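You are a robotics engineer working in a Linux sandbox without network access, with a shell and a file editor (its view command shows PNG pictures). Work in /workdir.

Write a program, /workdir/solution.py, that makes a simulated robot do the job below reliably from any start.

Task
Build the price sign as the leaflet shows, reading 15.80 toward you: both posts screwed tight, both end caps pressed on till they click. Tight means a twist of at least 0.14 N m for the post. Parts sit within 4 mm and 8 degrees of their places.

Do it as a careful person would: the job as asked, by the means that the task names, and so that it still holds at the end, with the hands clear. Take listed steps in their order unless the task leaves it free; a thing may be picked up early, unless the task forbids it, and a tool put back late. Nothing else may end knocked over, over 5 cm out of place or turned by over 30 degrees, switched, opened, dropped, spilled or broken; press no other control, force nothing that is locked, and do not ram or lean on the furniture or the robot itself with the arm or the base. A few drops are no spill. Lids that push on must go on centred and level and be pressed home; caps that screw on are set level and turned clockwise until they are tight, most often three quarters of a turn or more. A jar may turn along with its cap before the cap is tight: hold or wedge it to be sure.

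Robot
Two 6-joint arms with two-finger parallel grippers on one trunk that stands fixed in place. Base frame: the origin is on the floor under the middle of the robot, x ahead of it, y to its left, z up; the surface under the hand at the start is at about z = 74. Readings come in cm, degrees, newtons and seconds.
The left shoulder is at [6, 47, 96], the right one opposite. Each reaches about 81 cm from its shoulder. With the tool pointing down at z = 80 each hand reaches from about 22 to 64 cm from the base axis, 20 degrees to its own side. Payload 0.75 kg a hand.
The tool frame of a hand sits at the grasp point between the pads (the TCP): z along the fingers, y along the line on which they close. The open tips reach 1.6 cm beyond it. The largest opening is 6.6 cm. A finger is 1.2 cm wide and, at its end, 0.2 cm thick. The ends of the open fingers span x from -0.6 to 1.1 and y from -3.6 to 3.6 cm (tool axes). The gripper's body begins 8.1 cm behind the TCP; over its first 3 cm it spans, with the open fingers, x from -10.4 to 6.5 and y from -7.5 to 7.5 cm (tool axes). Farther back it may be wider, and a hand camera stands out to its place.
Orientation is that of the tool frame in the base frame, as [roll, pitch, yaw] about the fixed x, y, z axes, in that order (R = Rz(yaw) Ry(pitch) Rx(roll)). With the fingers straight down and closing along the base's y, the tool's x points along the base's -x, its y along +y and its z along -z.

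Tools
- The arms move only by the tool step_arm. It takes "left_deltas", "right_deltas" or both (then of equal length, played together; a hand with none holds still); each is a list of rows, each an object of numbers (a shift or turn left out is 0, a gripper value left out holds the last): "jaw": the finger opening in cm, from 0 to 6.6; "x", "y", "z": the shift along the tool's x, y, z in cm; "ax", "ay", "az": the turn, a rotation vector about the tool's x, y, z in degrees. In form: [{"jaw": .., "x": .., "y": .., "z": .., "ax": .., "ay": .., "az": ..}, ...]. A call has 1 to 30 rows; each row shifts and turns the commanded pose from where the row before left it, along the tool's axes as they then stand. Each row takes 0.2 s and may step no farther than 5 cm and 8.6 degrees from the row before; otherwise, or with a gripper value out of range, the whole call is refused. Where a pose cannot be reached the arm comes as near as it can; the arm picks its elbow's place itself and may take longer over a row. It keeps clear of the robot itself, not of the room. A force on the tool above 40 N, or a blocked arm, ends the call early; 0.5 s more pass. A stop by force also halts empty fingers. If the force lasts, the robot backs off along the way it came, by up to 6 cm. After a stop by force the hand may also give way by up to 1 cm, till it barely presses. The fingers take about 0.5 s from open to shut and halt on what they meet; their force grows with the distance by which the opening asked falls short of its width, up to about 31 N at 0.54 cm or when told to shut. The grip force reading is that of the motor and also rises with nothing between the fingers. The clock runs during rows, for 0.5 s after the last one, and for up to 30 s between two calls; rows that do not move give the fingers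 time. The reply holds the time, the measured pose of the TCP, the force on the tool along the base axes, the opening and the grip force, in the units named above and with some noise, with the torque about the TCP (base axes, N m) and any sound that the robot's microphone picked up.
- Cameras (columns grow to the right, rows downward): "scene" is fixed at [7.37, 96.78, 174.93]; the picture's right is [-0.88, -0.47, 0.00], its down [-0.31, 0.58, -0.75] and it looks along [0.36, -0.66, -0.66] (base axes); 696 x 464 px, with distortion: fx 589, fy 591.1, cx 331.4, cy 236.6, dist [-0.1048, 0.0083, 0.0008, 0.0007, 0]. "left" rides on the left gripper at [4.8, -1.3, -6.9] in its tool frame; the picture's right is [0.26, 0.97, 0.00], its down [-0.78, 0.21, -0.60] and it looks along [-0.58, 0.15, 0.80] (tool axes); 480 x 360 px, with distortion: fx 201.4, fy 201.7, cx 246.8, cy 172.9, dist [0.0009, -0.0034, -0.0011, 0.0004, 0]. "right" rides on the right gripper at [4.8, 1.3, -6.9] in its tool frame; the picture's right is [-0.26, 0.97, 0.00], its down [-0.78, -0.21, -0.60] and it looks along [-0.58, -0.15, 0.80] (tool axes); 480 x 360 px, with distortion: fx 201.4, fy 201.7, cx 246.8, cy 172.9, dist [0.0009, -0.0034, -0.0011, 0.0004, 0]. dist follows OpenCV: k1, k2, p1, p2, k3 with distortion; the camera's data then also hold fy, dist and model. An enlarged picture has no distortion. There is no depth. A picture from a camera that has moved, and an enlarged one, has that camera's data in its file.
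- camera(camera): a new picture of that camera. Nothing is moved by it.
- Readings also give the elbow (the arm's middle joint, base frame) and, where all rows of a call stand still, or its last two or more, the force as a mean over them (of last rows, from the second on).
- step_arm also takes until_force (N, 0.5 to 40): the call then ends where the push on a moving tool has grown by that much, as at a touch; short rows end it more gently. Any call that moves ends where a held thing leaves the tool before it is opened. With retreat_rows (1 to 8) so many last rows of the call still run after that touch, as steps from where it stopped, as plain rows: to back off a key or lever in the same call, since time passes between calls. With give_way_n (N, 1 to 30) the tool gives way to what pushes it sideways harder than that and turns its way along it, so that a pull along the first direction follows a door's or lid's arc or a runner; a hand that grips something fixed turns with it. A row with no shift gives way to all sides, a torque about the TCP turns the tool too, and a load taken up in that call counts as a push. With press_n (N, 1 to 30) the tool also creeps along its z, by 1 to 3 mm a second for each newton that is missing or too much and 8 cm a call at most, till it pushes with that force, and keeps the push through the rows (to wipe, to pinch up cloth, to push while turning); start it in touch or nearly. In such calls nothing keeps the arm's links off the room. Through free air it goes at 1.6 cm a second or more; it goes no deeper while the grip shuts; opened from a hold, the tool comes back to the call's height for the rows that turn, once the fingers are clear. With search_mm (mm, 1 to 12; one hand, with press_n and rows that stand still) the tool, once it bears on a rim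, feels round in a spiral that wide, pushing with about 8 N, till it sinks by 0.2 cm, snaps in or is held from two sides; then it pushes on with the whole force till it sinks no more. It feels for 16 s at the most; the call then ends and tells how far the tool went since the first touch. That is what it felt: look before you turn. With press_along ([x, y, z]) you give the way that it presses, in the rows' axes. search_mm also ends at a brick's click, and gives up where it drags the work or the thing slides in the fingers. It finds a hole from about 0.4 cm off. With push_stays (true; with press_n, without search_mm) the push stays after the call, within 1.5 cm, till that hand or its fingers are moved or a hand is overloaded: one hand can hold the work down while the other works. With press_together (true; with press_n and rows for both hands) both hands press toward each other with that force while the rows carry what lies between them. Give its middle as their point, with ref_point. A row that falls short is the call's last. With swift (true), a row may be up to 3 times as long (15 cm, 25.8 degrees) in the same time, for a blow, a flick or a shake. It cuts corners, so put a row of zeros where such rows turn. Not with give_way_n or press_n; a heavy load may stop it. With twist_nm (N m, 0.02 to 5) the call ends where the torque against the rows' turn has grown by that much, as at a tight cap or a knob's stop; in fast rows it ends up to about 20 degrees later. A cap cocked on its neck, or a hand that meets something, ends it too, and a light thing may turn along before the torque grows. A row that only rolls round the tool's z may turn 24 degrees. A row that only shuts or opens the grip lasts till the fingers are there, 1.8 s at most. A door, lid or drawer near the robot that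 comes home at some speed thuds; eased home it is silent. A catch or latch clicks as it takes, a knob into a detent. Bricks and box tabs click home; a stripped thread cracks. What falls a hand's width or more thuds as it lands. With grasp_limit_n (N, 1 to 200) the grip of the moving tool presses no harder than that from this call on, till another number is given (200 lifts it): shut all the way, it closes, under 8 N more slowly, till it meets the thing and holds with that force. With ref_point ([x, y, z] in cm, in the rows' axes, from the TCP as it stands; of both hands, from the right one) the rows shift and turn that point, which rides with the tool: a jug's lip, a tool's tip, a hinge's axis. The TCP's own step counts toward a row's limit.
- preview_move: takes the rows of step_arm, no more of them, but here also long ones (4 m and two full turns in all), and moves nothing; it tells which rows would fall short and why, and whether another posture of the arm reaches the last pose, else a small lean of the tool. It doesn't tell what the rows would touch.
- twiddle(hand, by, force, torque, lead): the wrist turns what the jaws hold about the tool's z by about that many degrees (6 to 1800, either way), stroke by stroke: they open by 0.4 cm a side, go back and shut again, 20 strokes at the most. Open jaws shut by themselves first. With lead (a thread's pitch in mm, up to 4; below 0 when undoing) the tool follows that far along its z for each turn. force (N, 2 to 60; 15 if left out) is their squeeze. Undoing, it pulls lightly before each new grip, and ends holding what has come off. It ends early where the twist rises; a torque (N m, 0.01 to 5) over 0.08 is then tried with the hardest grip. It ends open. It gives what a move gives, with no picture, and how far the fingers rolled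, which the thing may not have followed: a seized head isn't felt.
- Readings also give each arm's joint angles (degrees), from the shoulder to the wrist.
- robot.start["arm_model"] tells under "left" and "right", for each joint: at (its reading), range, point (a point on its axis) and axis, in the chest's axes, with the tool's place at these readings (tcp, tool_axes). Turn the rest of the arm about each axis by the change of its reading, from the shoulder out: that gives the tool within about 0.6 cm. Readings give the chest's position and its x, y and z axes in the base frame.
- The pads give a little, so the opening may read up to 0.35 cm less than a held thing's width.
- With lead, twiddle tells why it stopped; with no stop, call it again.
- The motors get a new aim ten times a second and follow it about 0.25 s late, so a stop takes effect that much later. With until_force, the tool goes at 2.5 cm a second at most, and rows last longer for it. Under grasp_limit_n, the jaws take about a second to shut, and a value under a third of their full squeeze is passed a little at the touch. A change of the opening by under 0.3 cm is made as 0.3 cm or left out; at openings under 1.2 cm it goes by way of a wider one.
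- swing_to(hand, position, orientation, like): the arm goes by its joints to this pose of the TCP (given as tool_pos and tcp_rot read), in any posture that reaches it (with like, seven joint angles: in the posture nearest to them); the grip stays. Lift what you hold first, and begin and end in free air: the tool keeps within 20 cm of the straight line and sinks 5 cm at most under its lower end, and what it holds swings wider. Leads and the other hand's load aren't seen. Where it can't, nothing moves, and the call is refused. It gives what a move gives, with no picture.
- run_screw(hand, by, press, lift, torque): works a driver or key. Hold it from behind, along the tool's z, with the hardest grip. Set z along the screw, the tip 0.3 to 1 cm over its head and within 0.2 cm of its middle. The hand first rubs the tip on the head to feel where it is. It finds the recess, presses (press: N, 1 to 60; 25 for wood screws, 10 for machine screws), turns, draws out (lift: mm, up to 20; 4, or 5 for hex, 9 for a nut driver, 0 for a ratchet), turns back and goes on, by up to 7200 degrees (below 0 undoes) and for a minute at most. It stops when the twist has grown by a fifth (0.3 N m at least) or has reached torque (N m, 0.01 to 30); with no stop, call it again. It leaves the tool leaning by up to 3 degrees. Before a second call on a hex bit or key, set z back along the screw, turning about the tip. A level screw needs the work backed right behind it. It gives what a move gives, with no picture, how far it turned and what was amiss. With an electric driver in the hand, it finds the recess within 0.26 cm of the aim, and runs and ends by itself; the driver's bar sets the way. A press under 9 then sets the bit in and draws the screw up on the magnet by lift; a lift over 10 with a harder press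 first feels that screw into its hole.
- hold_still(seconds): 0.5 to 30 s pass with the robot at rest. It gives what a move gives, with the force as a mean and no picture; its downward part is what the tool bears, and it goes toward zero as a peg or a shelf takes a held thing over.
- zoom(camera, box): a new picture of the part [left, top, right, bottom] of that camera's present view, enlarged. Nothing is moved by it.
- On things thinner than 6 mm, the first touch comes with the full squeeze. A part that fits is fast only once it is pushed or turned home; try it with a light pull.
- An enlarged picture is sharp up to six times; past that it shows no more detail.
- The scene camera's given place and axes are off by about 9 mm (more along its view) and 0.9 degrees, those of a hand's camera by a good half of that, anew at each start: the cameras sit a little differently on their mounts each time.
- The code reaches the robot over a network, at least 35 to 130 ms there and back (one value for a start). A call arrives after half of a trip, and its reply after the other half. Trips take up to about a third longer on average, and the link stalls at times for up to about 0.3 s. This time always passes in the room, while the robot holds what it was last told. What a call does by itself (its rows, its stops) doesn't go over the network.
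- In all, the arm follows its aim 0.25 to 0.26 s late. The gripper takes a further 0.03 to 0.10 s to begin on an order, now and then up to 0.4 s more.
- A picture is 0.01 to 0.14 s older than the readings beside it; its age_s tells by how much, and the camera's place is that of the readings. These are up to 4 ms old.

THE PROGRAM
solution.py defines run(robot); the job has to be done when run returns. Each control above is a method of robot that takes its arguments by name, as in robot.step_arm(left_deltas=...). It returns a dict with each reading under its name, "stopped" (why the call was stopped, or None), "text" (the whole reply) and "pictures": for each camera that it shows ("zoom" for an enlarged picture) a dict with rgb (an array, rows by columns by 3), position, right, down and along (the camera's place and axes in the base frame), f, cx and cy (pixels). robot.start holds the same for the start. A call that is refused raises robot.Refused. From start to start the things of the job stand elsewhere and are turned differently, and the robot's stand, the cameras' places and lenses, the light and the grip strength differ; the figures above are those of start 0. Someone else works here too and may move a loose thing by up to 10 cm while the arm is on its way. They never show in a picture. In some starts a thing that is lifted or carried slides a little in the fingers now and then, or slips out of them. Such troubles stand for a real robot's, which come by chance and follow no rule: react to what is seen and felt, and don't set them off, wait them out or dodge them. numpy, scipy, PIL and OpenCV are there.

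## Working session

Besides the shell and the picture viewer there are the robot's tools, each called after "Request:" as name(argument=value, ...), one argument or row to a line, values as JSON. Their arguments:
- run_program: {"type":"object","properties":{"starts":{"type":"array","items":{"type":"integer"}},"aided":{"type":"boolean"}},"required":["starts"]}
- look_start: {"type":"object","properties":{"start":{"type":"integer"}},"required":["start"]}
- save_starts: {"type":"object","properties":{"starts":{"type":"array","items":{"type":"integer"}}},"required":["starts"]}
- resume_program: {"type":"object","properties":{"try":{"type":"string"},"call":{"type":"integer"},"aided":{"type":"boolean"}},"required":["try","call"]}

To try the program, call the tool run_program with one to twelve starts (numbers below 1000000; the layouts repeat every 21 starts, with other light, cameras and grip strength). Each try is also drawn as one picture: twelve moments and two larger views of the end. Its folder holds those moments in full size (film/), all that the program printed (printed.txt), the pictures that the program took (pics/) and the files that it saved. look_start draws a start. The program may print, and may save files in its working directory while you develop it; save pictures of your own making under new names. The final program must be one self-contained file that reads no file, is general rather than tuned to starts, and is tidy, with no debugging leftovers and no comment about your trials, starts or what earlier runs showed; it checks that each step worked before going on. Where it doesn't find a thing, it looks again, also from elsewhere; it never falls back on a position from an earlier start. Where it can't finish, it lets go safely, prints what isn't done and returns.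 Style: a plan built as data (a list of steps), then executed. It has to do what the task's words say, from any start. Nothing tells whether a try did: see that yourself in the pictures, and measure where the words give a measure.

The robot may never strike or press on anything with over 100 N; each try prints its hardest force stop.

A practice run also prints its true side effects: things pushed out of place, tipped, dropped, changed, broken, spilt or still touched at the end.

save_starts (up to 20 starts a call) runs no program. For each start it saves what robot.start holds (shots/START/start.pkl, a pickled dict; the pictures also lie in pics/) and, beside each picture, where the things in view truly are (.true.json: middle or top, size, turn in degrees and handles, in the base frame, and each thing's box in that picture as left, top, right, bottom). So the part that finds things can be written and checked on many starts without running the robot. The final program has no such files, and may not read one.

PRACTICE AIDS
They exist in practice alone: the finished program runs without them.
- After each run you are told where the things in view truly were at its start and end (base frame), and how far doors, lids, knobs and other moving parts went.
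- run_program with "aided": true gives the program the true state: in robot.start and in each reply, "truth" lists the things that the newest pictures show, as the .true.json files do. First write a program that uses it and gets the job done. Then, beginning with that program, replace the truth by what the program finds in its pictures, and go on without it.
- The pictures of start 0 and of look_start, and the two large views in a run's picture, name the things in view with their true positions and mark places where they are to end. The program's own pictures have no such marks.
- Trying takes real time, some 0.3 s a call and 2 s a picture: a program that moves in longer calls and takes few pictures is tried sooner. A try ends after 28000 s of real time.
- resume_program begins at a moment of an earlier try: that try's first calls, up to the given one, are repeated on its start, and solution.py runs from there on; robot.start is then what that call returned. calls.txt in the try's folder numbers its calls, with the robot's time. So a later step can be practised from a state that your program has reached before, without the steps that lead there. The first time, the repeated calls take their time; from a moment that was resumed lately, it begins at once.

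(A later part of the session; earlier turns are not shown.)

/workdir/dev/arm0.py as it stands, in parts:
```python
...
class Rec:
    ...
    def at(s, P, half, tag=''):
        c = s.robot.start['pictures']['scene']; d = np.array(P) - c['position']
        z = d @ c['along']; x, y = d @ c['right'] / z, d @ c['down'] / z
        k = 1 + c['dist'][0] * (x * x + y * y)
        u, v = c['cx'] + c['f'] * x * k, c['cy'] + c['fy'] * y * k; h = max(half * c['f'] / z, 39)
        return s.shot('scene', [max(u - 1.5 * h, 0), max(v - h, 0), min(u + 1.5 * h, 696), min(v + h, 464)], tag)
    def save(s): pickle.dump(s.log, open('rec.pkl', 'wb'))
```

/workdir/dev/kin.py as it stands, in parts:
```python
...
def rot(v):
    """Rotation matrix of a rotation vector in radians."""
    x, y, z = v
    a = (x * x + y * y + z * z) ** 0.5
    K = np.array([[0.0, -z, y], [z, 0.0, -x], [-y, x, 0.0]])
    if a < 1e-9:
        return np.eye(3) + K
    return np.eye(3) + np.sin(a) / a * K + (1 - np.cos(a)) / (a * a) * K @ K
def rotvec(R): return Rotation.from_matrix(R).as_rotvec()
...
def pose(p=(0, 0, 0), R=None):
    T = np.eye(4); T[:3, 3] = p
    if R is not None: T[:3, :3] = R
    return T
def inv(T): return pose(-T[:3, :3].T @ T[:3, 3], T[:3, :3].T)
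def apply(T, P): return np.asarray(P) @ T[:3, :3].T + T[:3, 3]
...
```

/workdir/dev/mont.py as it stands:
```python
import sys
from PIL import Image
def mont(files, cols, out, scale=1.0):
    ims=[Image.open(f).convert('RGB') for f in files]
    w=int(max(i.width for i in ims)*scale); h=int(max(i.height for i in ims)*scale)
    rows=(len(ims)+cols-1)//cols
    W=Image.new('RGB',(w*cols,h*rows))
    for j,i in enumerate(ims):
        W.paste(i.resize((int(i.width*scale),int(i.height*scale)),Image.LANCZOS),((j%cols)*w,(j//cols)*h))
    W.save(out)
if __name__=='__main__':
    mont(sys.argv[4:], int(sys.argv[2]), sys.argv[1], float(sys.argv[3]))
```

```bash
cd /workdir; cat runs/009_start*/log.txt
```

```text
cmd [ 0.00  0.00  0.00  0.00  0.00  0.00] q [ 0.06  0.29  0.60  0.12  0.46 -0.56] tau [ 0.30  1.64  5.65  0.02  3.86 -0.04]
cmd [ 0.05  0.20  0.10  0.10  0.10  0.10] q [ 0.07  0.32  0.62  0.11 -0.02 -0.25] tau [-0.30 -1.23  0.14 -0.21  0.98 -0.03]
cmd [ 0.10  0.40  0.20  0.20  0.20  0.20] q [ 0.11  0.70  0.48  0.14  0.16  0.09] tau [-0.07 -0.38  2.11 -0.07  1.63 -0.04]
cmd [ 0.15  0.60  0.30  0.30  0.30  0.30] q [ 0.14  0.70  0.54  0.14  0.10  0.22] tau [ 0.06 -1.53 -0.58 -0.03  0.29 -0.03]
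cmd [ 0.20  0.80  0.40  0.40  0.40  0.40] q [ 0.15  0.85  0.60  0.08  0.25  0.24] tau [-0.22 -1.79 -1.47 -0.11 -0.12 -0.02]
cmd [ 0.25  1.00  0.50  0.50  0.50  0.50] q [ 0.15  1.25  0.59  0.55  0.41  0.26] tau [-0.16 -1.11  1.03 -0.19  1.16 -0.03]
cmd [ 0.30  1.20  0.60  0.60  0.60  0.60] q [ 0.21  1.25  0.67  0.48  0.38  0.23] tau [-0.05 -2.31 -2.01 -0.08 -0.51 -0.07]
cmd [ 0.35  1.40  0.70  0.70  0.70  0.70] q [ 0.22  1.75  0.82  0.69  0.72  0.52] tau [-0.38 -0.40  1.50 -0.24  1.15 -0.03]
cmd [ 0.40  1.60  0.80  0.80  0.80  0.80] q [ 0.34  1.75  0.98  0.64  0.63  0.75] tau [-0.36 -2.29 -2.16 -0.24 -0.33 -0.05]
cmd [ 0.45  1.80  0.90  0.90  0.90  0.90] q [ 0.35  1.88  1.07  0.65  0.70  0.67] tau [-0.29 -2.16 -2.38 -0.16 -0.64 -0.03]
cmd [ 0.50  2.00  1.00  1.00  1.00  1.00] q [ 0.35  2.07  1.21  1.04  0.70  0.70] tau [-0.16 -1.69 -1.73 -0.13 -0.53 -0.05]
cmd [ 0.55  2.20  1.10  1.10  1.10  1.10] q [ 0.50  2.39  1.43  0.94  0.87  0.79] tau [-0.17  0.15  2.00 -0.02  1.26 -0.04]
cmd [ 0.60  2.40  1.20  1.20  1.20  1.20] q [ 0.60  2.55  1.49  0.87  0.93  1.42] tau [-0.25 -1.35 -0.25 -0.17  0.41 -0.01]
cmd [ 0.65  2.60  1.30  1.30  1.30  1.30] q [ 0.63  2.66  1.53  1.18  1.05  1.39] tau [ 0.19 -1.48 -0.65  0.04 -0.04  0.02]
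cmd [ 0.70  2.80  1.40  1.40  1.40  1.40] q [ 0.58  2.80  1.74  1.27  1.04  1.33] tau [-0.18 -1.63 -0.39 -0.12  0.57 -0.05]
cmd [ 0.70  2.80  1.40  1.40  1.40  1.40] q [ 0.63  3.03  1.66  1.22  1.10  1.41] tau [ 0.04 -1.07  0.11 -0.02  0.49 -0.04]
cmd [ 0.70  2.80  1.40  1.40  1.40  1.40] q [ 0.60  3.06  1.66  1.29  1.14  1.37] tau [-0.38 -0.76  0.38 -0.17  0.55 -0.00]
cmd [ 0.65  2.60  1.30  1.30  1.30  1.30] q [ 0.63  3.03  1.75  1.24  1.30  1.42] tau [-0.61  1.14  4.34 -0.35  2.56 -0.03]
cmd [ 0.60  2.40  1.20  1.20  1.20  1.20] q [ 0.63  3.03  1.75  1.24  1.30  1.42] tau [-0.06  0.78  2.83 -0.03  1.84  0.04]
cmd [ 0.55  2.20  1.10  1.10  1.10  1.10] q [ 0.63  3.07  1.65  1.15  1.16  1.42] tau [-0.17  0.04  1.11  0.03  1.10  0.02]
cmd [ 0.50  2.00  1.00  1.00  1.00  1.00] q [ 0.62  3.04  1.66  1.04  1.11  1.14] tau [ 0.42  1.05  1.73  0.25  0.96  0.03]
cmd [ 0.45  1.80  0.90  0.90  0.90  0.90] q [ 0.54  3.07  1.59  1.03  1.01  1.05] tau [ 0.44  1.74  1.88  0.19  0.84  0.08]
cmd [ 0.40  1.60  0.80  0.80  0.80  0.80] q [ 0.51  3.07  1.41  0.79  0.99  1.06] tau [ 0.12  2.07  2.81  0.09  1.32 -0.02]
cmd [ 0.35  1.40  0.70  0.70  0.70  0.70] q [ 0.35  3.07  1.32  0.91  0.93  0.87] tau [ 0.57  2.08  2.28  0.16  1.01  0.00]
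cmd [ 0.30  1.20  0.60  0.60  0.60  0.60] q [ 0.33  3.12  1.08  0.80  0.92  0.57] tau [-0.09  2.33  1.74  0.08  0.45  0.08]
cmd [ 0.25  1.00  0.50  0.50  0.50  0.50] q [ 0.31  3.11  0.95  0.78  0.78  0.54] tau [ 0.21  3.20  3.47  0.17  1.23  0.04]
cmd [ 0.20  0.80  0.40  0.40  0.40  0.40] q [ 0.30  3.01  0.76  0.69  0.72  0.54] tau [ 0.64  2.90  2.92  0.37  0.80  0.04]
cmd [ 0.15  0.60  0.30  0.30  0.30  0.30] q [ 0.30  2.95  0.79  0.23  0.50  0.53] tau [-0.02  2.82  1.04 -0.02 -0.36  0.01]
cmd [ 0.10  0.40  0.20  0.20  0.20  0.20] q [ 0.21  3.01  0.58  0.29  0.43  0.42] tau [ 0.19  3.81  3.02  0.00  0.24  0.03]
cmd [ 0.05  0.20  0.10  0.10  0.10  0.10] q [ 0.14  2.95  0.58  0.28  0.35  0.44] tau [ 0.21  3.00  1.48  0.07 -0.29  0.06]
cmd [ 0.00  0.00  0.00  0.00  0.00  0.00] q [ 0.10  2.89  0.37  0.03  0.42  0.15] tau [-0.01  3.61  2.45  0.12  0.11  0.06]
cmd [-0.05 -0.20 -0.10 -0.10 -0.10 -0.10] q [ 0.12  2.62  0.15  0.01  0.34  0.17] tau [ 0.36  2.34  0.19  0.32 -0.84  0.05]
cmd [-0.10 -0.40 -0.20 -0.20 -0.20 -0.20] q [ 0.03  2.11  0.24  0.03 -0.16  0.14] tau [ 0.26  0.89 -2.56  0.25 -2.26  0.07]
cmd [-0.15 -0.60 -0.30 -0.30 -0.30 -0.30] q [-0.01  2.09  0.14  0.03 -0.18  0.11] tau [ 0.62  3.74  2.29  0.39 -0.31  0.07]
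cmd [-0.20 -0.80 -0.40 -0.40 -0.40 -0.40] q [-0.07  1.87  0.06 -0.22 -0.08 -0.31] tau [-0.38  2.89  0.81 -0.00 -0.71  0.07]
cmd [-0.20 -0.80 -0.40 -0.40 -0.40 -0.40] q [-0.06  1.80  0.10 -0.22 -0.19 -0.30] tau [ 0.21  2.31  0.34  0.18 -0.84  0.04]
cmd [-0.20 -0.80 -0.40 -0.40 -0.40 -0.40] q [-0.05  1.80 -0.06 -0.30 -0.10 -0.28] tau [-0.09  2.29  0.04  0.07 -1.06  0.02]
cmd [-0.15 -0.60 -0.30 -0.30 -0.30 -0.30] q [-0.07  1.80 -0.10 -0.30 -0.06 -0.30] tau [ 0.30  0.37 -3.64  0.24 -2.89  0.03]
cmd [-0.10 -0.40 -0.20 -0.20 -0.20 -0.20] q [-0.07  1.79 -0.08 -0.30 -0.07 -0.29] tau [-0.31  1.49 -0.27 -0.17 -1.20  0.03]
cmd [-0.05 -0.20 -0.10 -0.10 -0.10 -0.10] q [-0.07  1.76 -0.05 -0.30 -0.07 -0.29] tau [-0.36 -0.75 -4.42 -0.21 -2.93 -0.03]
cmd [ 0.00  0.00  0.00 -0.00  0.00  0.00] q [-0.07  1.73  0.01 -0.14  0.03 -0.22] tau [ 0.03  1.21  0.04 -0.08 -0.81 -0.04]
cmd [ 0.05  0.20  0.10  0.10  0.10  0.10] q [-0.08  1.72  0.06  0.08  0.06  0.02] tau [-0.39 -1.04 -3.98 -0.30 -2.58 -0.06]
cmd [ 0.10  0.40  0.20  0.20  0.20  0.20] q [-0.05  1.68  0.21  0.10  0.23  0.05] tau [-0.70 -0.33 -0.98 -0.39 -0.80 -0.06]
cmd [ 0.15  0.60  0.30  0.30  0.30  0.30] q [ 0.02  1.71  0.25  0.46  0.21  0.04] tau [-0.20 -0.76 -1.41 -0.17 -0.96 -0.04]
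cmd [ 0.20  0.80  0.40  0.40  0.40  0.40] q [ 0.12  1.62  0.40  0.48  0.29  0.15] tau [-0.18 -0.93 -0.54 -0.00 -0.14 -0.02]
cmd [ 0.25  1.00  0.50  0.50  0.50  0.50] q [ 0.17  1.71  0.39  0.56  0.29  0.28] tau [-0.44 -1.59 -1.89 -0.23 -0.84 -0.01]
cmd [ 0.30  1.20  0.60  0.60  0.60  0.60] q [ 0.18  1.69  0.40  0.57  0.57  0.20] tau [-0.37 -1.87 -0.82 -0.18  0.09 -0.06]
cmd [ 0.35  1.40  0.70  0.70  0.70  0.70] q [ 0.22  1.64  0.57  0.59  0.45  0.63] tau [ 0.00 -2.53 -2.34 -0.07 -0.63 -0.05]
cmd [ 0.40  1.60  0.80  0.80  0.80  0.80] q [ 0.28  1.73  0.85  0.92  0.62  0.73] tau [ 0.08 -3.01 -2.80  0.00 -0.65  0.02]
cmd [ 0.45  1.80  0.90  0.90  0.90  0.90] q [ 0.44  2.05  0.94  0.81  0.79  0.83] tau [-0.43 -1.06  0.45 -0.09  0.66 -0.01]
cmd [ 0.50  2.00  1.00  1.00  1.00  1.00] q [ 0.42  2.17  0.93  0.82  0.82  0.81] tau [-0.16 -2.36 -2.02 -0.08 -0.31 -0.04]
cmd [ 0.50  2.00  1.00  1.00  1.00  1.00] q [ 0.43  2.10  1.17  0.82  0.64  0.82] tau [-0.33 -2.35 -2.18 -0.11 -0.45  0.01]
cmd [ 0.50  2.00  1.00  1.00  1.00  1.00] q [ 0.44  2.19  1.14  0.83  0.73  0.83] tau [ 0.00 -2.01 -1.74  0.02 -0.25  0.00]
```

```bash
cd /workdir
cd runs; python3 - << 'EOF'
import pickle
from PIL import Image
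for st in (6,15,7):
    L=pickle.load(open(f'008_start{st}/rec.pkl','rb'))
    for i,d in enumerate(L): Image.fromarray(d['rgb']).save(f'/tmp/s{st}_{i}.png')
print([(i,d['tag']) for i,d in enumerate(L)])
EOF
cd /tmp; python3 /workdir/dev/mont.py /tmp/m.png 3 1 s6_9.png s6_10.png s6_12.png s15_9.png s15_10.png s15_13.png s7_9.png s7_10.png s7_12.png
```

```text
[(0, 'all'), (1, 'base'), (2, 'base'), (3, 'base'), (4, 'rack'), (5, 'rack'), (6, 'rack'), (7, 'card'), (8, 'sign frame'), (9, 'sign frame'), (10, 'sign frame'), (11, 'top rail'), (12, 'top rail'), (13, 'top rail'), (14, 'post'), (15, 'post'), (16, 'end cap'), (17, 'end cap')]
```

View /tmp/m.png

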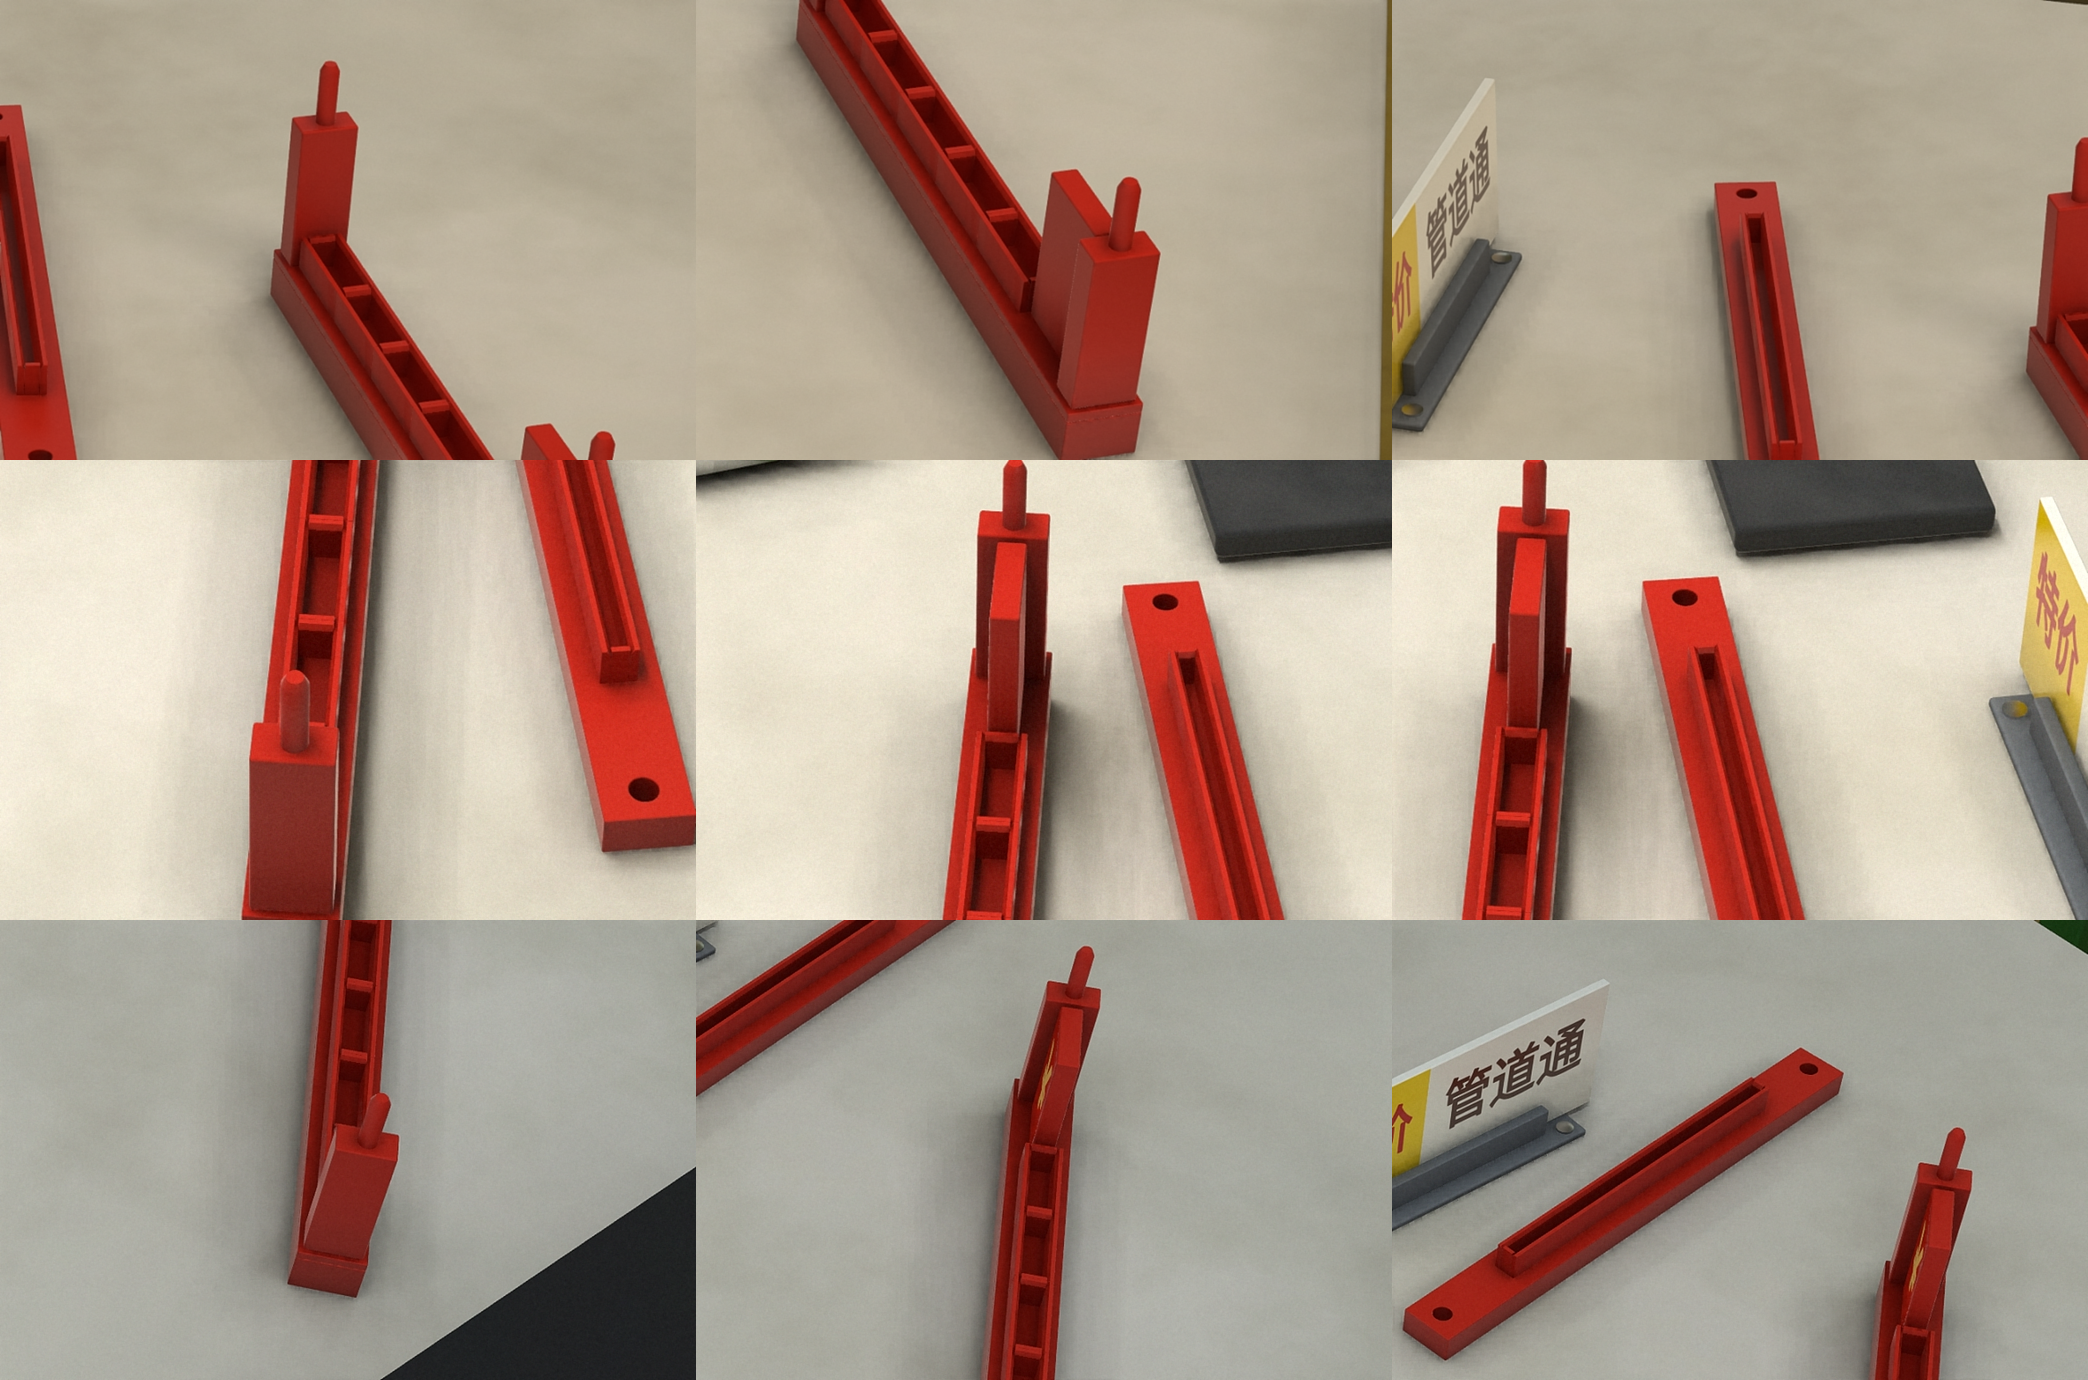

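```bash
cd /workdir; cat > dev/vis.py << 'EOF'
import cv2
import numpy as np
from kin import *

class Shape:
    """A part made of boxes (x0, x1, y0, y1, z0, z1), turned pieces (x, y, [(z, r), ...]) and holes (x, y, z, r, side)."""

    def __init__(self, colour, boxes=(), lathes=(), holes=(), step=0.2):
        self.colour, self.lathes = colour, lathes
        b = np.array(boxes, float).reshape(-1, 3, 2)
        self.lo, self.hi = b[:, :, 0], b[:, :, 1]
        self.rods = np.array([(x, y, z0, z1, (r0 + r1) / 2) for x, y, pr in lathes
                              for (z0, r0), (z1, r1) in zip(pr, pr[1:]) if z1 > z0]).reshape(-1, 5)
        rows = []
        eye = np.eye(3)
        for m, (lo, hi) in enumerate(zip(self.lo, self.hi)):
            for k in range(3):
                i, j = (k + 1) % 3, (k + 2) % 3
                n = max(2, int((hi[k] - lo[k]) / step))
                for si in (0, 1):
                    for sj in (0, 1):
                        for f in (np.arange(n) + 0.5) / n:
                            p = lo + f * (hi - lo)
                            p[i], p[j] = (lo, hi)[si][i], (lo, hi)[sj][j]
                            rows.append(np.r_[p, eye[k], eye[i] * (2 * si - 1), eye[j] * (2 * sj - 1), 0, m * 6 + i * 2 + si, m * 6 + j * 2 + sj])
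        for m, (x, y, pr) in enumerate(lathes):
            pr = [(pr[0][0], 0)] + list(pr) + [(pr[-1][0], 0)]
            for v, ((z0, r0), (z, r), (z1, r1)) in enumerate(zip(pr, pr[1:], pr[2:])):
                for a in np.linspace(0, 2 * np.pi, max(16, int(r * 9 / step)), endpoint=False):
                    u = np.array([np.cos(a), np.sin(a), 0])
                    n1, n2 = u * (z - z0) - eye[2] * (r - r0), u * (z1 - z) - eye[2] * (r1 - r)
                    rows.append(np.r_[np.array([x, y, z]) + r * u, -u[1], u[0], 0, unit(n1), unit(n2), 0, 1000 + m * 20 + v, -1])
        E = np.array(rows)
        side = [self.inside(E[:, :3] + 0.02 * (a * E[:, 6:9] + b * E[:, 9:12])) for a, b in ((1, -1), (-1, 1), (1, 1))]
        filled = np.sum(side, axis=0)
        turned = E[:, 13] >= 1000
        E[:, 12] = filled == 2
        E = E[np.where(turned, ~side[2] | (filled == 2), (filled == 0) | (filled == 2))]
        for m, (x, y, z, r, s) in enumerate(holes):
            for a in np.linspace(0, 2 * np.pi, 24, endpoint=False):
                u = np.array([np.cos(a), np.sin(a), 0])
                E = np.vstack([E, np.r_[np.array([x, y, z]) + r * u, -u[1], u[0], 0, s * eye[2], s * eye[2], 2, 2000 + m, -1]])
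        self.edges = E
        self.low, self.high = E[:, :3].min(0), E[:, :3].max(0)

    def inside(self, P):
        hit = ((P[:, None] > self.lo) & (P[:, None] < self.hi)).all(2).any(1)
        for x, y, z0, z1, r in self.rods:
            hit |= (np.hypot(P[:, 0] - x, P[:, 1] - y) < r) & (P[:, 2] > z0) & (P[:, 2] < z1)
        return hit

    def first_hit(self, c, D, shrink=0.0):
        """For rays c + t D: the least t at which they meet the part."""
        D = np.where(np.abs(D) < 1e-9, 1e-9, D)
        t = np.full(len(D), np.inf)
        if len(self.lo):
            a, b = (self.lo + shrink - c)[None] / D[:, None], (self.hi - shrink - c)[None] / D[:, None]
            near, far = np.minimum(a, b).max(2), np.maximum(a, b).min(2)
            t = np.where((near < far) & (near > 0), near, np.inf).min(1)
        for x, y, z0, z1, r in self.rods:
            o = c[:2] - (x, y)
            A, B = (D[:, :2] ** 2).sum(1), D[:, :2] @ o
            root = B * B - A * (o @ o - (r - 2 * shrink) ** 2)
            s = np.sqrt(np.maximum(root, 0))
            za, zb = (z0 + shrink - c[2]) / D[:, 2], (z1 - shrink - c[2]) / D[:, 2]
            near, far = np.maximum((-B - s) / A, np.minimum(za, zb)), np.minimum((-B + s) / A, np.maximum(za, zb))
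            t = np.minimum(t, np.where((root > 0) & (near < far) & (near > 0), near, np.inf))
        return t

    def seen_from(self, c):
        """Edge points that face a camera at c: place, tangent, outward direction, whether on the outline."""
        E = self.edges
        to = c - E[:, :3]
        to /= np.linalg.norm(to, axis=1)[:, None]
        f1, f2 = (to * E[:, 6:9]).sum(1), (to * E[:, 9:12]).sum(1)
        keep = (np.maximum(f1, f2) > 0.05) | (E[:, 12] == 1)
        outline = (np.minimum(f1, f2) < 0) & (E[:, 12] == 0)
        out = [np.c_[E[:, :6], E[:, 6:9] + E[:, 9:12], outline, E[:, 6:]][keep]]
        for m, (x, y, pr) in enumerate(self.lathes):
            d, a0 = np.hypot(c[0] - x, c[1] - y), np.arctan2(c[1] - y, c[0] - x)
            for v, ((z0, r0), (z1, r1)) in enumerate(zip(pr, pr[1:])):
                if z1 - z0 < 0.15:
                    continue
                k = (r0 + (r1 - r0) / (z1 - z0) * (c[2] - z0)) / max(d, 1e-6)
                for a in (a0 + np.arccos(k), a0 - np.arccos(k)) if abs(k) < 1 else ():
                    u = np.array([np.cos(a), np.sin(a), 0])
                    p0, p1 = np.array([x, y, z0]) + r0 * u, np.array([x, y, z1]) + r1 * u
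                    n = max(2, int((z1 - z0) / 0.12))
                    f = (np.arange(n)[:, None] + 0.5) / n
                    out.append(np.c_[p0 + f * (p1 - p0), np.tile(np.r_[unit(p1 - p0), u, 1, u, u, 3, 1500 + m * 20 + v, -1], (n, 1))])
        return np.vstack(out)

def unit(v):
    return np.asarray(v, float) / np.linalg.norm(v)

class Node:
    """A pose, in the world or on another node, with or without a shape."""

    def __init__(self, name, T, shape=None, parent=None):
        self.name, self.T, self.shape, self.parent = name, T, shape, parent

    @property
    def world(self):
        return self.T if self.parent is None else self.parent.world @ self.T

    @property
    def at(self):
        return self.world[:3, 3]

    def line(self):
        return [self] + (self.parent.line() if self.parent else [])

    def attach(self, parent):
        self.T, self.parent = self.world if parent is None else inv(parent.world) @ self.world, parent

def soft(x, lo, hi):
    return np.clip((x - lo) / (hi - lo), 0, 1)

def likeness(colour, rgb, white):
    """How much pixels look like a part's colour, from 0 to 1."""
    c = rgb / white
    r, g, b = c[..., 0], c[..., 1], c[..., 2]
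    top = np.maximum(np.maximum(r, g), b) + 0.02
    vivid = 1 - np.minimum(np.minimum(r, g), b) / top
    if colour == 'red':
        return soft((r - np.maximum(g, b)) / top, 0.22, 0.45)
    if colour == 'yellow':
        return soft((np.minimum(r, g) - b) / top, 0.2, 0.4) * soft(g / top, 0.45, 0.6)
    plain = np.maximum(1 - soft(vivid, 0.3, 0.5), 1 - soft(top, 0.15, 0.25))
    if colour == 'black':
        return plain * (1 - soft(top, 0.42, 0.62))
    if colour == 'grey':
        return plain * (1 - soft(top, 0.65, 0.85))
    return plain

class View:
    """A picture and the node of the camera that took it."""

    def __init__(self, pic, camera, white=None):
        self.camera, self.f, self.centre = camera, pic['f'], np.array([pic['cx'], pic['cy']])
        self.rgb = cv2.GaussianBlur(pic['rgb'].astype(np.float32), (0, 0), 0.7)
        self.h, self.w = self.rgb.shape[:2]
        self.white = table_colour(self.rgb) if white is None else white
        self.blind = np.zeros((self.h, self.w), np.uint8)

    def project(self, P):
        C = apply(inv(self.camera.world), P)
        return self.f * C[..., :2] / np.maximum(C[..., 2:], 1e-3) + self.centre, C[..., 2]

    def rays(self, uv):
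        d = (np.asarray(uv, float) - self.centre) / self.f
        return np.concatenate([d, np.ones(d.shape[:-1] + (1,))], -1) @ self.camera.world[:3, :3].T

    def on_level(self, uv, z):
        d, c = self.rays(uv), self.camera.at
        return c + d * (z - c[2]) / d[..., 2:]

    def sample(self, uv):
        uv = uv.astype(np.float32)
        return cv2.remap(self.rgb, uv[..., 0], uv[..., 1], cv2.INTER_LINEAR, borderMode=cv2.BORDER_REPLICATE)

    def open_at(self, uv, margin=3):
        ok = (uv > margin).all(-1) & (uv[..., 0] < self.w - 1 - margin) & (uv[..., 1] < self.h - 1 - margin)
        ij = np.where(ok[..., None], uv, 0).round().astype(int)
        return ok & (self.blind[ij[..., 1], ij[..., 0]] == 0)

def table_colour(rgb):
    c = rgb[::4, ::4].reshape(-1, 3)
    c = c[c.min(1) > 0.6 * c.max(1)]
    if len(c) < 50:
        return np.full(3, 170.0, np.float32)
    light = c.sum(1)
    return np.median(c[light >= 0.8 * np.percentile(light, 90)], axis=0)

def edge_points(view, body, others, gap=4.0, most=500):
    """The visible edge points of a body, about gap pixels apart."""
    W, cam = body.world, view.camera.at
    S = body.shape.seen_from(apply(inv(W), cam))
    P = apply(W, S[:, :3])
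    uv, z = view.project(P)
    t = view.project(P + 0.02 * S[:, 3:6] @ W[:3, :3].T)[0] - uv
    size = np.linalg.norm(t, axis=1)
    keep = view.open_at(uv) & (z > 1.5) & (size * z / view.f > 0.004)
    n = np.c_[t[:, 1], -t[:, 0]] / (size[:, None] + 1e-9)
    n *= np.sign(((view.project(P + 0.02 * S[:, 6:9] @ W[:3, :3].T)[0] - uv) * n).sum(1) + 1e-9)[:, None]
    idx = np.flatnonzero(keep)
    cell = np.c_[np.floor(uv[idx] / gap), np.round(n[idx] * 1.2), S[idx, 9]].astype(np.int64)
    idx = idx[np.unique(cell @ np.array([1, 1000, 10 ** 6, 10 ** 7, 10 ** 8]), return_index=True)[1]]
    if len(idx) > 3 * most:
        idx = idx[np.linspace(0, len(idx) - 1, 3 * most).astype(int)]
    free, outer = np.ones(len(idx), bool), S[idx, 9] > 0
    beside = view.rays(uv[idx] + 2.5 * n[idx]) * z[idx, None]
    for other in [body] + [o for o in others if o is not body]:
        I = inv(other.world)
        c = apply(I, cam)
        free &= other.shape.first_hit(c, (P[idx] - cam) @ I[:3, :3].T, 0.015) > 1
        t = other.shape.first_hit(c, beside @ I[:3, :3].T)
        if other.shape.colour == body.shape.colour:
            outer &= np.isinf(t)
        if other is not body:
            free &= t > 1 - 0.3 / z[idx]
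    idx, outer = idx[free], outer[free]
    if len(idx) > most:
        pick = np.linspace(0, len(idx) - 1, most).astype(int)
        idx, outer = idx[pick], outer[pick]
    return dict(view=view, body=body, local=S[idx, :3], uv=uv[idx], n=n[idx], outer=outer, rows=S[idx])

def edge_response(pts, reach):
    """How much the picture looks like each edge point's edge, at every pixel along its normal."""
    view, n, colour = pts['view'], pts['n'], pts['body'].shape.colour
    s = np.arange(-reach - 3, reach + 4)
    uv = pts['uv'][:, None] + s[:, None] * n[:, None]
    t = np.c_[-n[:, 1], n[:, 0]][:, None]
    lines = [view.sample(uv + k * t) for k in (-1.5, 0, 1.5)]
    c = sum(lines) / 3
    step = np.linalg.norm(c[:, 4:-2] - c[:, 2:-4], axis=2)
    across = np.linalg.norm((lines[2] - lines[0])[:, 3:-3], axis=2) * 2 / 3
    level = c[:, 3:-3].sum(2) / view.white.sum()
    strength = step / (np.linalg.norm(view.white) * (0.25 + level))
    like = likeness(colour, c, view.white)
    within, without = like[:, :-6], like[:, 6:]
    outer = pts['outer'][:, None]
    if colour == 'metal':
        fits = within * np.where(outer, 1.0, without * 0.5)
    elif colour == 'white':
        fits = np.where(outer, 1.0, 0.5)
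    else:
        fits = within * np.where(outer, 1 - 0.85 * without, 0.5 * without)
    fits = fits * soft(step / (across + 1e-3), 1.0, 2.5) * view.open_at(uv[:, 3:-3], 1)
    return strength, fits * soft(strength, 0.02, 0.16 if colour != 'metal' else 0.1)

def edge_peaks(pts, reach, count=4):
    """The best few edges along each normal: their offsets in pixels, and their weights."""
    strength, good = edge_response(pts, reach)
    a, b, c = strength[:, :-2], strength[:, 1:-1], strength[:, 2:]
    weight = np.where((b > a) & (b >= c), good[:, 1:-1], 0)
    where = np.arange(-reach + 1, reach) + 0.5 * (a - c) / np.minimum(a - 2 * b + c, -1e-6)
    best = np.argsort(-weight * (1 - 0.3 * np.abs(where).clip(0, reach) / reach), axis=1)[:, :count]
    return np.take_along_axis(where, best, 1).clip(-reach, reach), np.take_along_axis(weight, best, 1)

def twist(T):
    return np.r_[T[:3, 3], rotvec(T[:3, :3])]

def untwist(v):
    return pose(v[:3], rot(v[3:]))

def slack(cm=(0, 0, 0), deg=(0, 0, 0)):
    """How far a pose may be off, along and about its own axes."""
    return np.r_[np.broadcast_to(cm, 3), np.radians(np.broadcast_to(deg, 3))].astype(float)

def pixel_rates(pts, nodes):
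    """Where edge points now lie along their normals, and how that changes with each node's pose."""
    view, body = pts['view'], pts['body']
    P = apply(body.world, pts['local'])
    uv, z = view.project(P)
    n = pts['n']
    g = np.c_[n * view.f, -(n * (uv - view.centre)).sum(1)] / z[:, None] @ view.camera.world[:3, :3].T
    J = np.zeros((len(P), 6 * len(nodes)))
    for k, node in enumerate(nodes):
        sign = (node in body.line()) - (node in view.camera.line())
        if sign:
            W = node.world
            J[:, 6 * k:6 * k + 6] = sign * np.c_[g @ W[:3, :3], np.cross(P - W[:3, 3], g) @ W[:3, :3]]
    return ((uv - pts['uv']) * n).sum(1), J

def fit(pairs, free, others=(), reaches=(16, 8, 4), prior=None):
    """Moves the free nodes {node: slack} so that the bodies of the (view, body) pairs lie on the pictures' edges."""
    nodes = list(free)
    home = [(prior or {}).get(node, node.T) for node in nodes]
    scale = np.concatenate([free[node] for node in nodes])
    for reach in reaches:
        sets = [edge_points(view, body, others) for view, body in pairs]
        sets = [pts for pts in sets if len(pts['uv']) > 3]
        peaks = [edge_peaks(pts, reach) for pts in sets]
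        for width in np.geomspace(reach / 2, max(reach / 5, 0.7), 6):
            A = np.eye(len(scale))
            b = -np.concatenate([twist(inv(h) @ node.T) for h, node in zip(home, nodes)]) / np.where(scale > 0, scale, np.inf)
            for pts, (where, weight) in zip(sets, peaks):
                now, J = pixel_rates(pts, nodes)
                gap = where - now[:, None]
                w = weight * np.exp(-0.5 * (gap / width) ** 2)
                total = w.sum(1)
                miss = (w * gap).sum(1) / (total + 1e-9)
                w = total / (total + 0.3) * np.where(pts['outer'], 1.0, 0.5) / (0.5 + 0.5 * width ** 2) / (1 + len(now) / 60)
                J = J * scale
                A += J.T @ (J * w[:, None])
                b += J.T @ (w * miss)
            step = np.linalg.solve(A, b) * scale
            for k, node in enumerate(nodes):
                node.T = node.T @ untwist(step[6 * k:6 * k + 6])
    return np.linalg.inv(A) * np.outer(scale, scale)

def agreement(view, body, others=(), within=1.5):
    """The share of a body's outline that lies on an edge in the picture, and how many points that is of."""
    pts = edge_points(view, body, others)
    if pts['outer'].sum() < 4:
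        return 0.0, 0
    where, weight = edge_peaks(pts, 4)
    good = (weight * (np.abs(where) < within)).max(1)[pts['outer']]
    return float(np.minimum(good * 2, 1).mean()), len(good)
EOF
cat > dev/draw.py << 'EOF'
import cv2, numpy as np
from vis import *
from PIL import Image
def overlay(view, bodies, others=(), k=2, crop=None, raw=None):
    img=np.clip(view.rgb if raw is None else raw,0,255).astype(np.uint8)
    img=cv2.resize(img,None,fx=k,fy=k,interpolation=cv2.INTER_CUBIC)
    if view.blind.any():
        cs,_=cv2.findContours(cv2.resize(view.blind,None,fx=k,fy=k,interpolation=cv2.INTER_NEAREST),cv2.RETR_LIST,cv2.CHAIN_APPROX_SIMPLE)
        cv2.drawContours(img,cs,-1,(90,90,255),1)
    for b in bodies:
        p=edge_points(view,b,others,gap=3,most=3000)
        for uv,o in zip(p['uv'],p['outer']):
            x,y=(uv+0.5)*k-0.5
            cv2.circle(img,(int(round(x*8)),int(round(y*8))),8,(0,255,0) if o else (0,255,255),-1,cv2.LINE_AA,3)
    return img
def sheet(imgs, cols, out='/tmp/m.png', scale=1):
    h=max(i.shape[0] for i in imgs); w=max(i.shape[1] for i in imgs); rows=(len(imgs)+cols-1)//cols
    W=np.zeros((h*rows,w*cols,3),np.uint8)
    for j,i in enumerate(imgs): W[(j//cols)*h:(j//cols)*h+i.shape[0],(j%cols)*w:(j%cols)*w+i.shape[1]]=i
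    if scale!=1: W=cv2.resize(W,None,fx=scale,fy=scale,interpolation=cv2.INTER_AREA)
    Image.fromarray(W).save(out)
def cam_pose(p): return pose(p['position'],np.c_[p['right'],p['down'],p['along']]) @ np.eye(4)
def ortho(T):
    u,_,v=np.linalg.svd(T[:3,:3]); return pose(T[:3,3],u@v)
EOF
cd /tmp; python3 /workdir/dev/mont.py /tmp/m.png 3 1 s6_2.png s6_5.png s6_7.png s7_2.png s7_6.png s7_7.png s6_14.png s7_14.png s7_17.png
```

```text
(no output)
```

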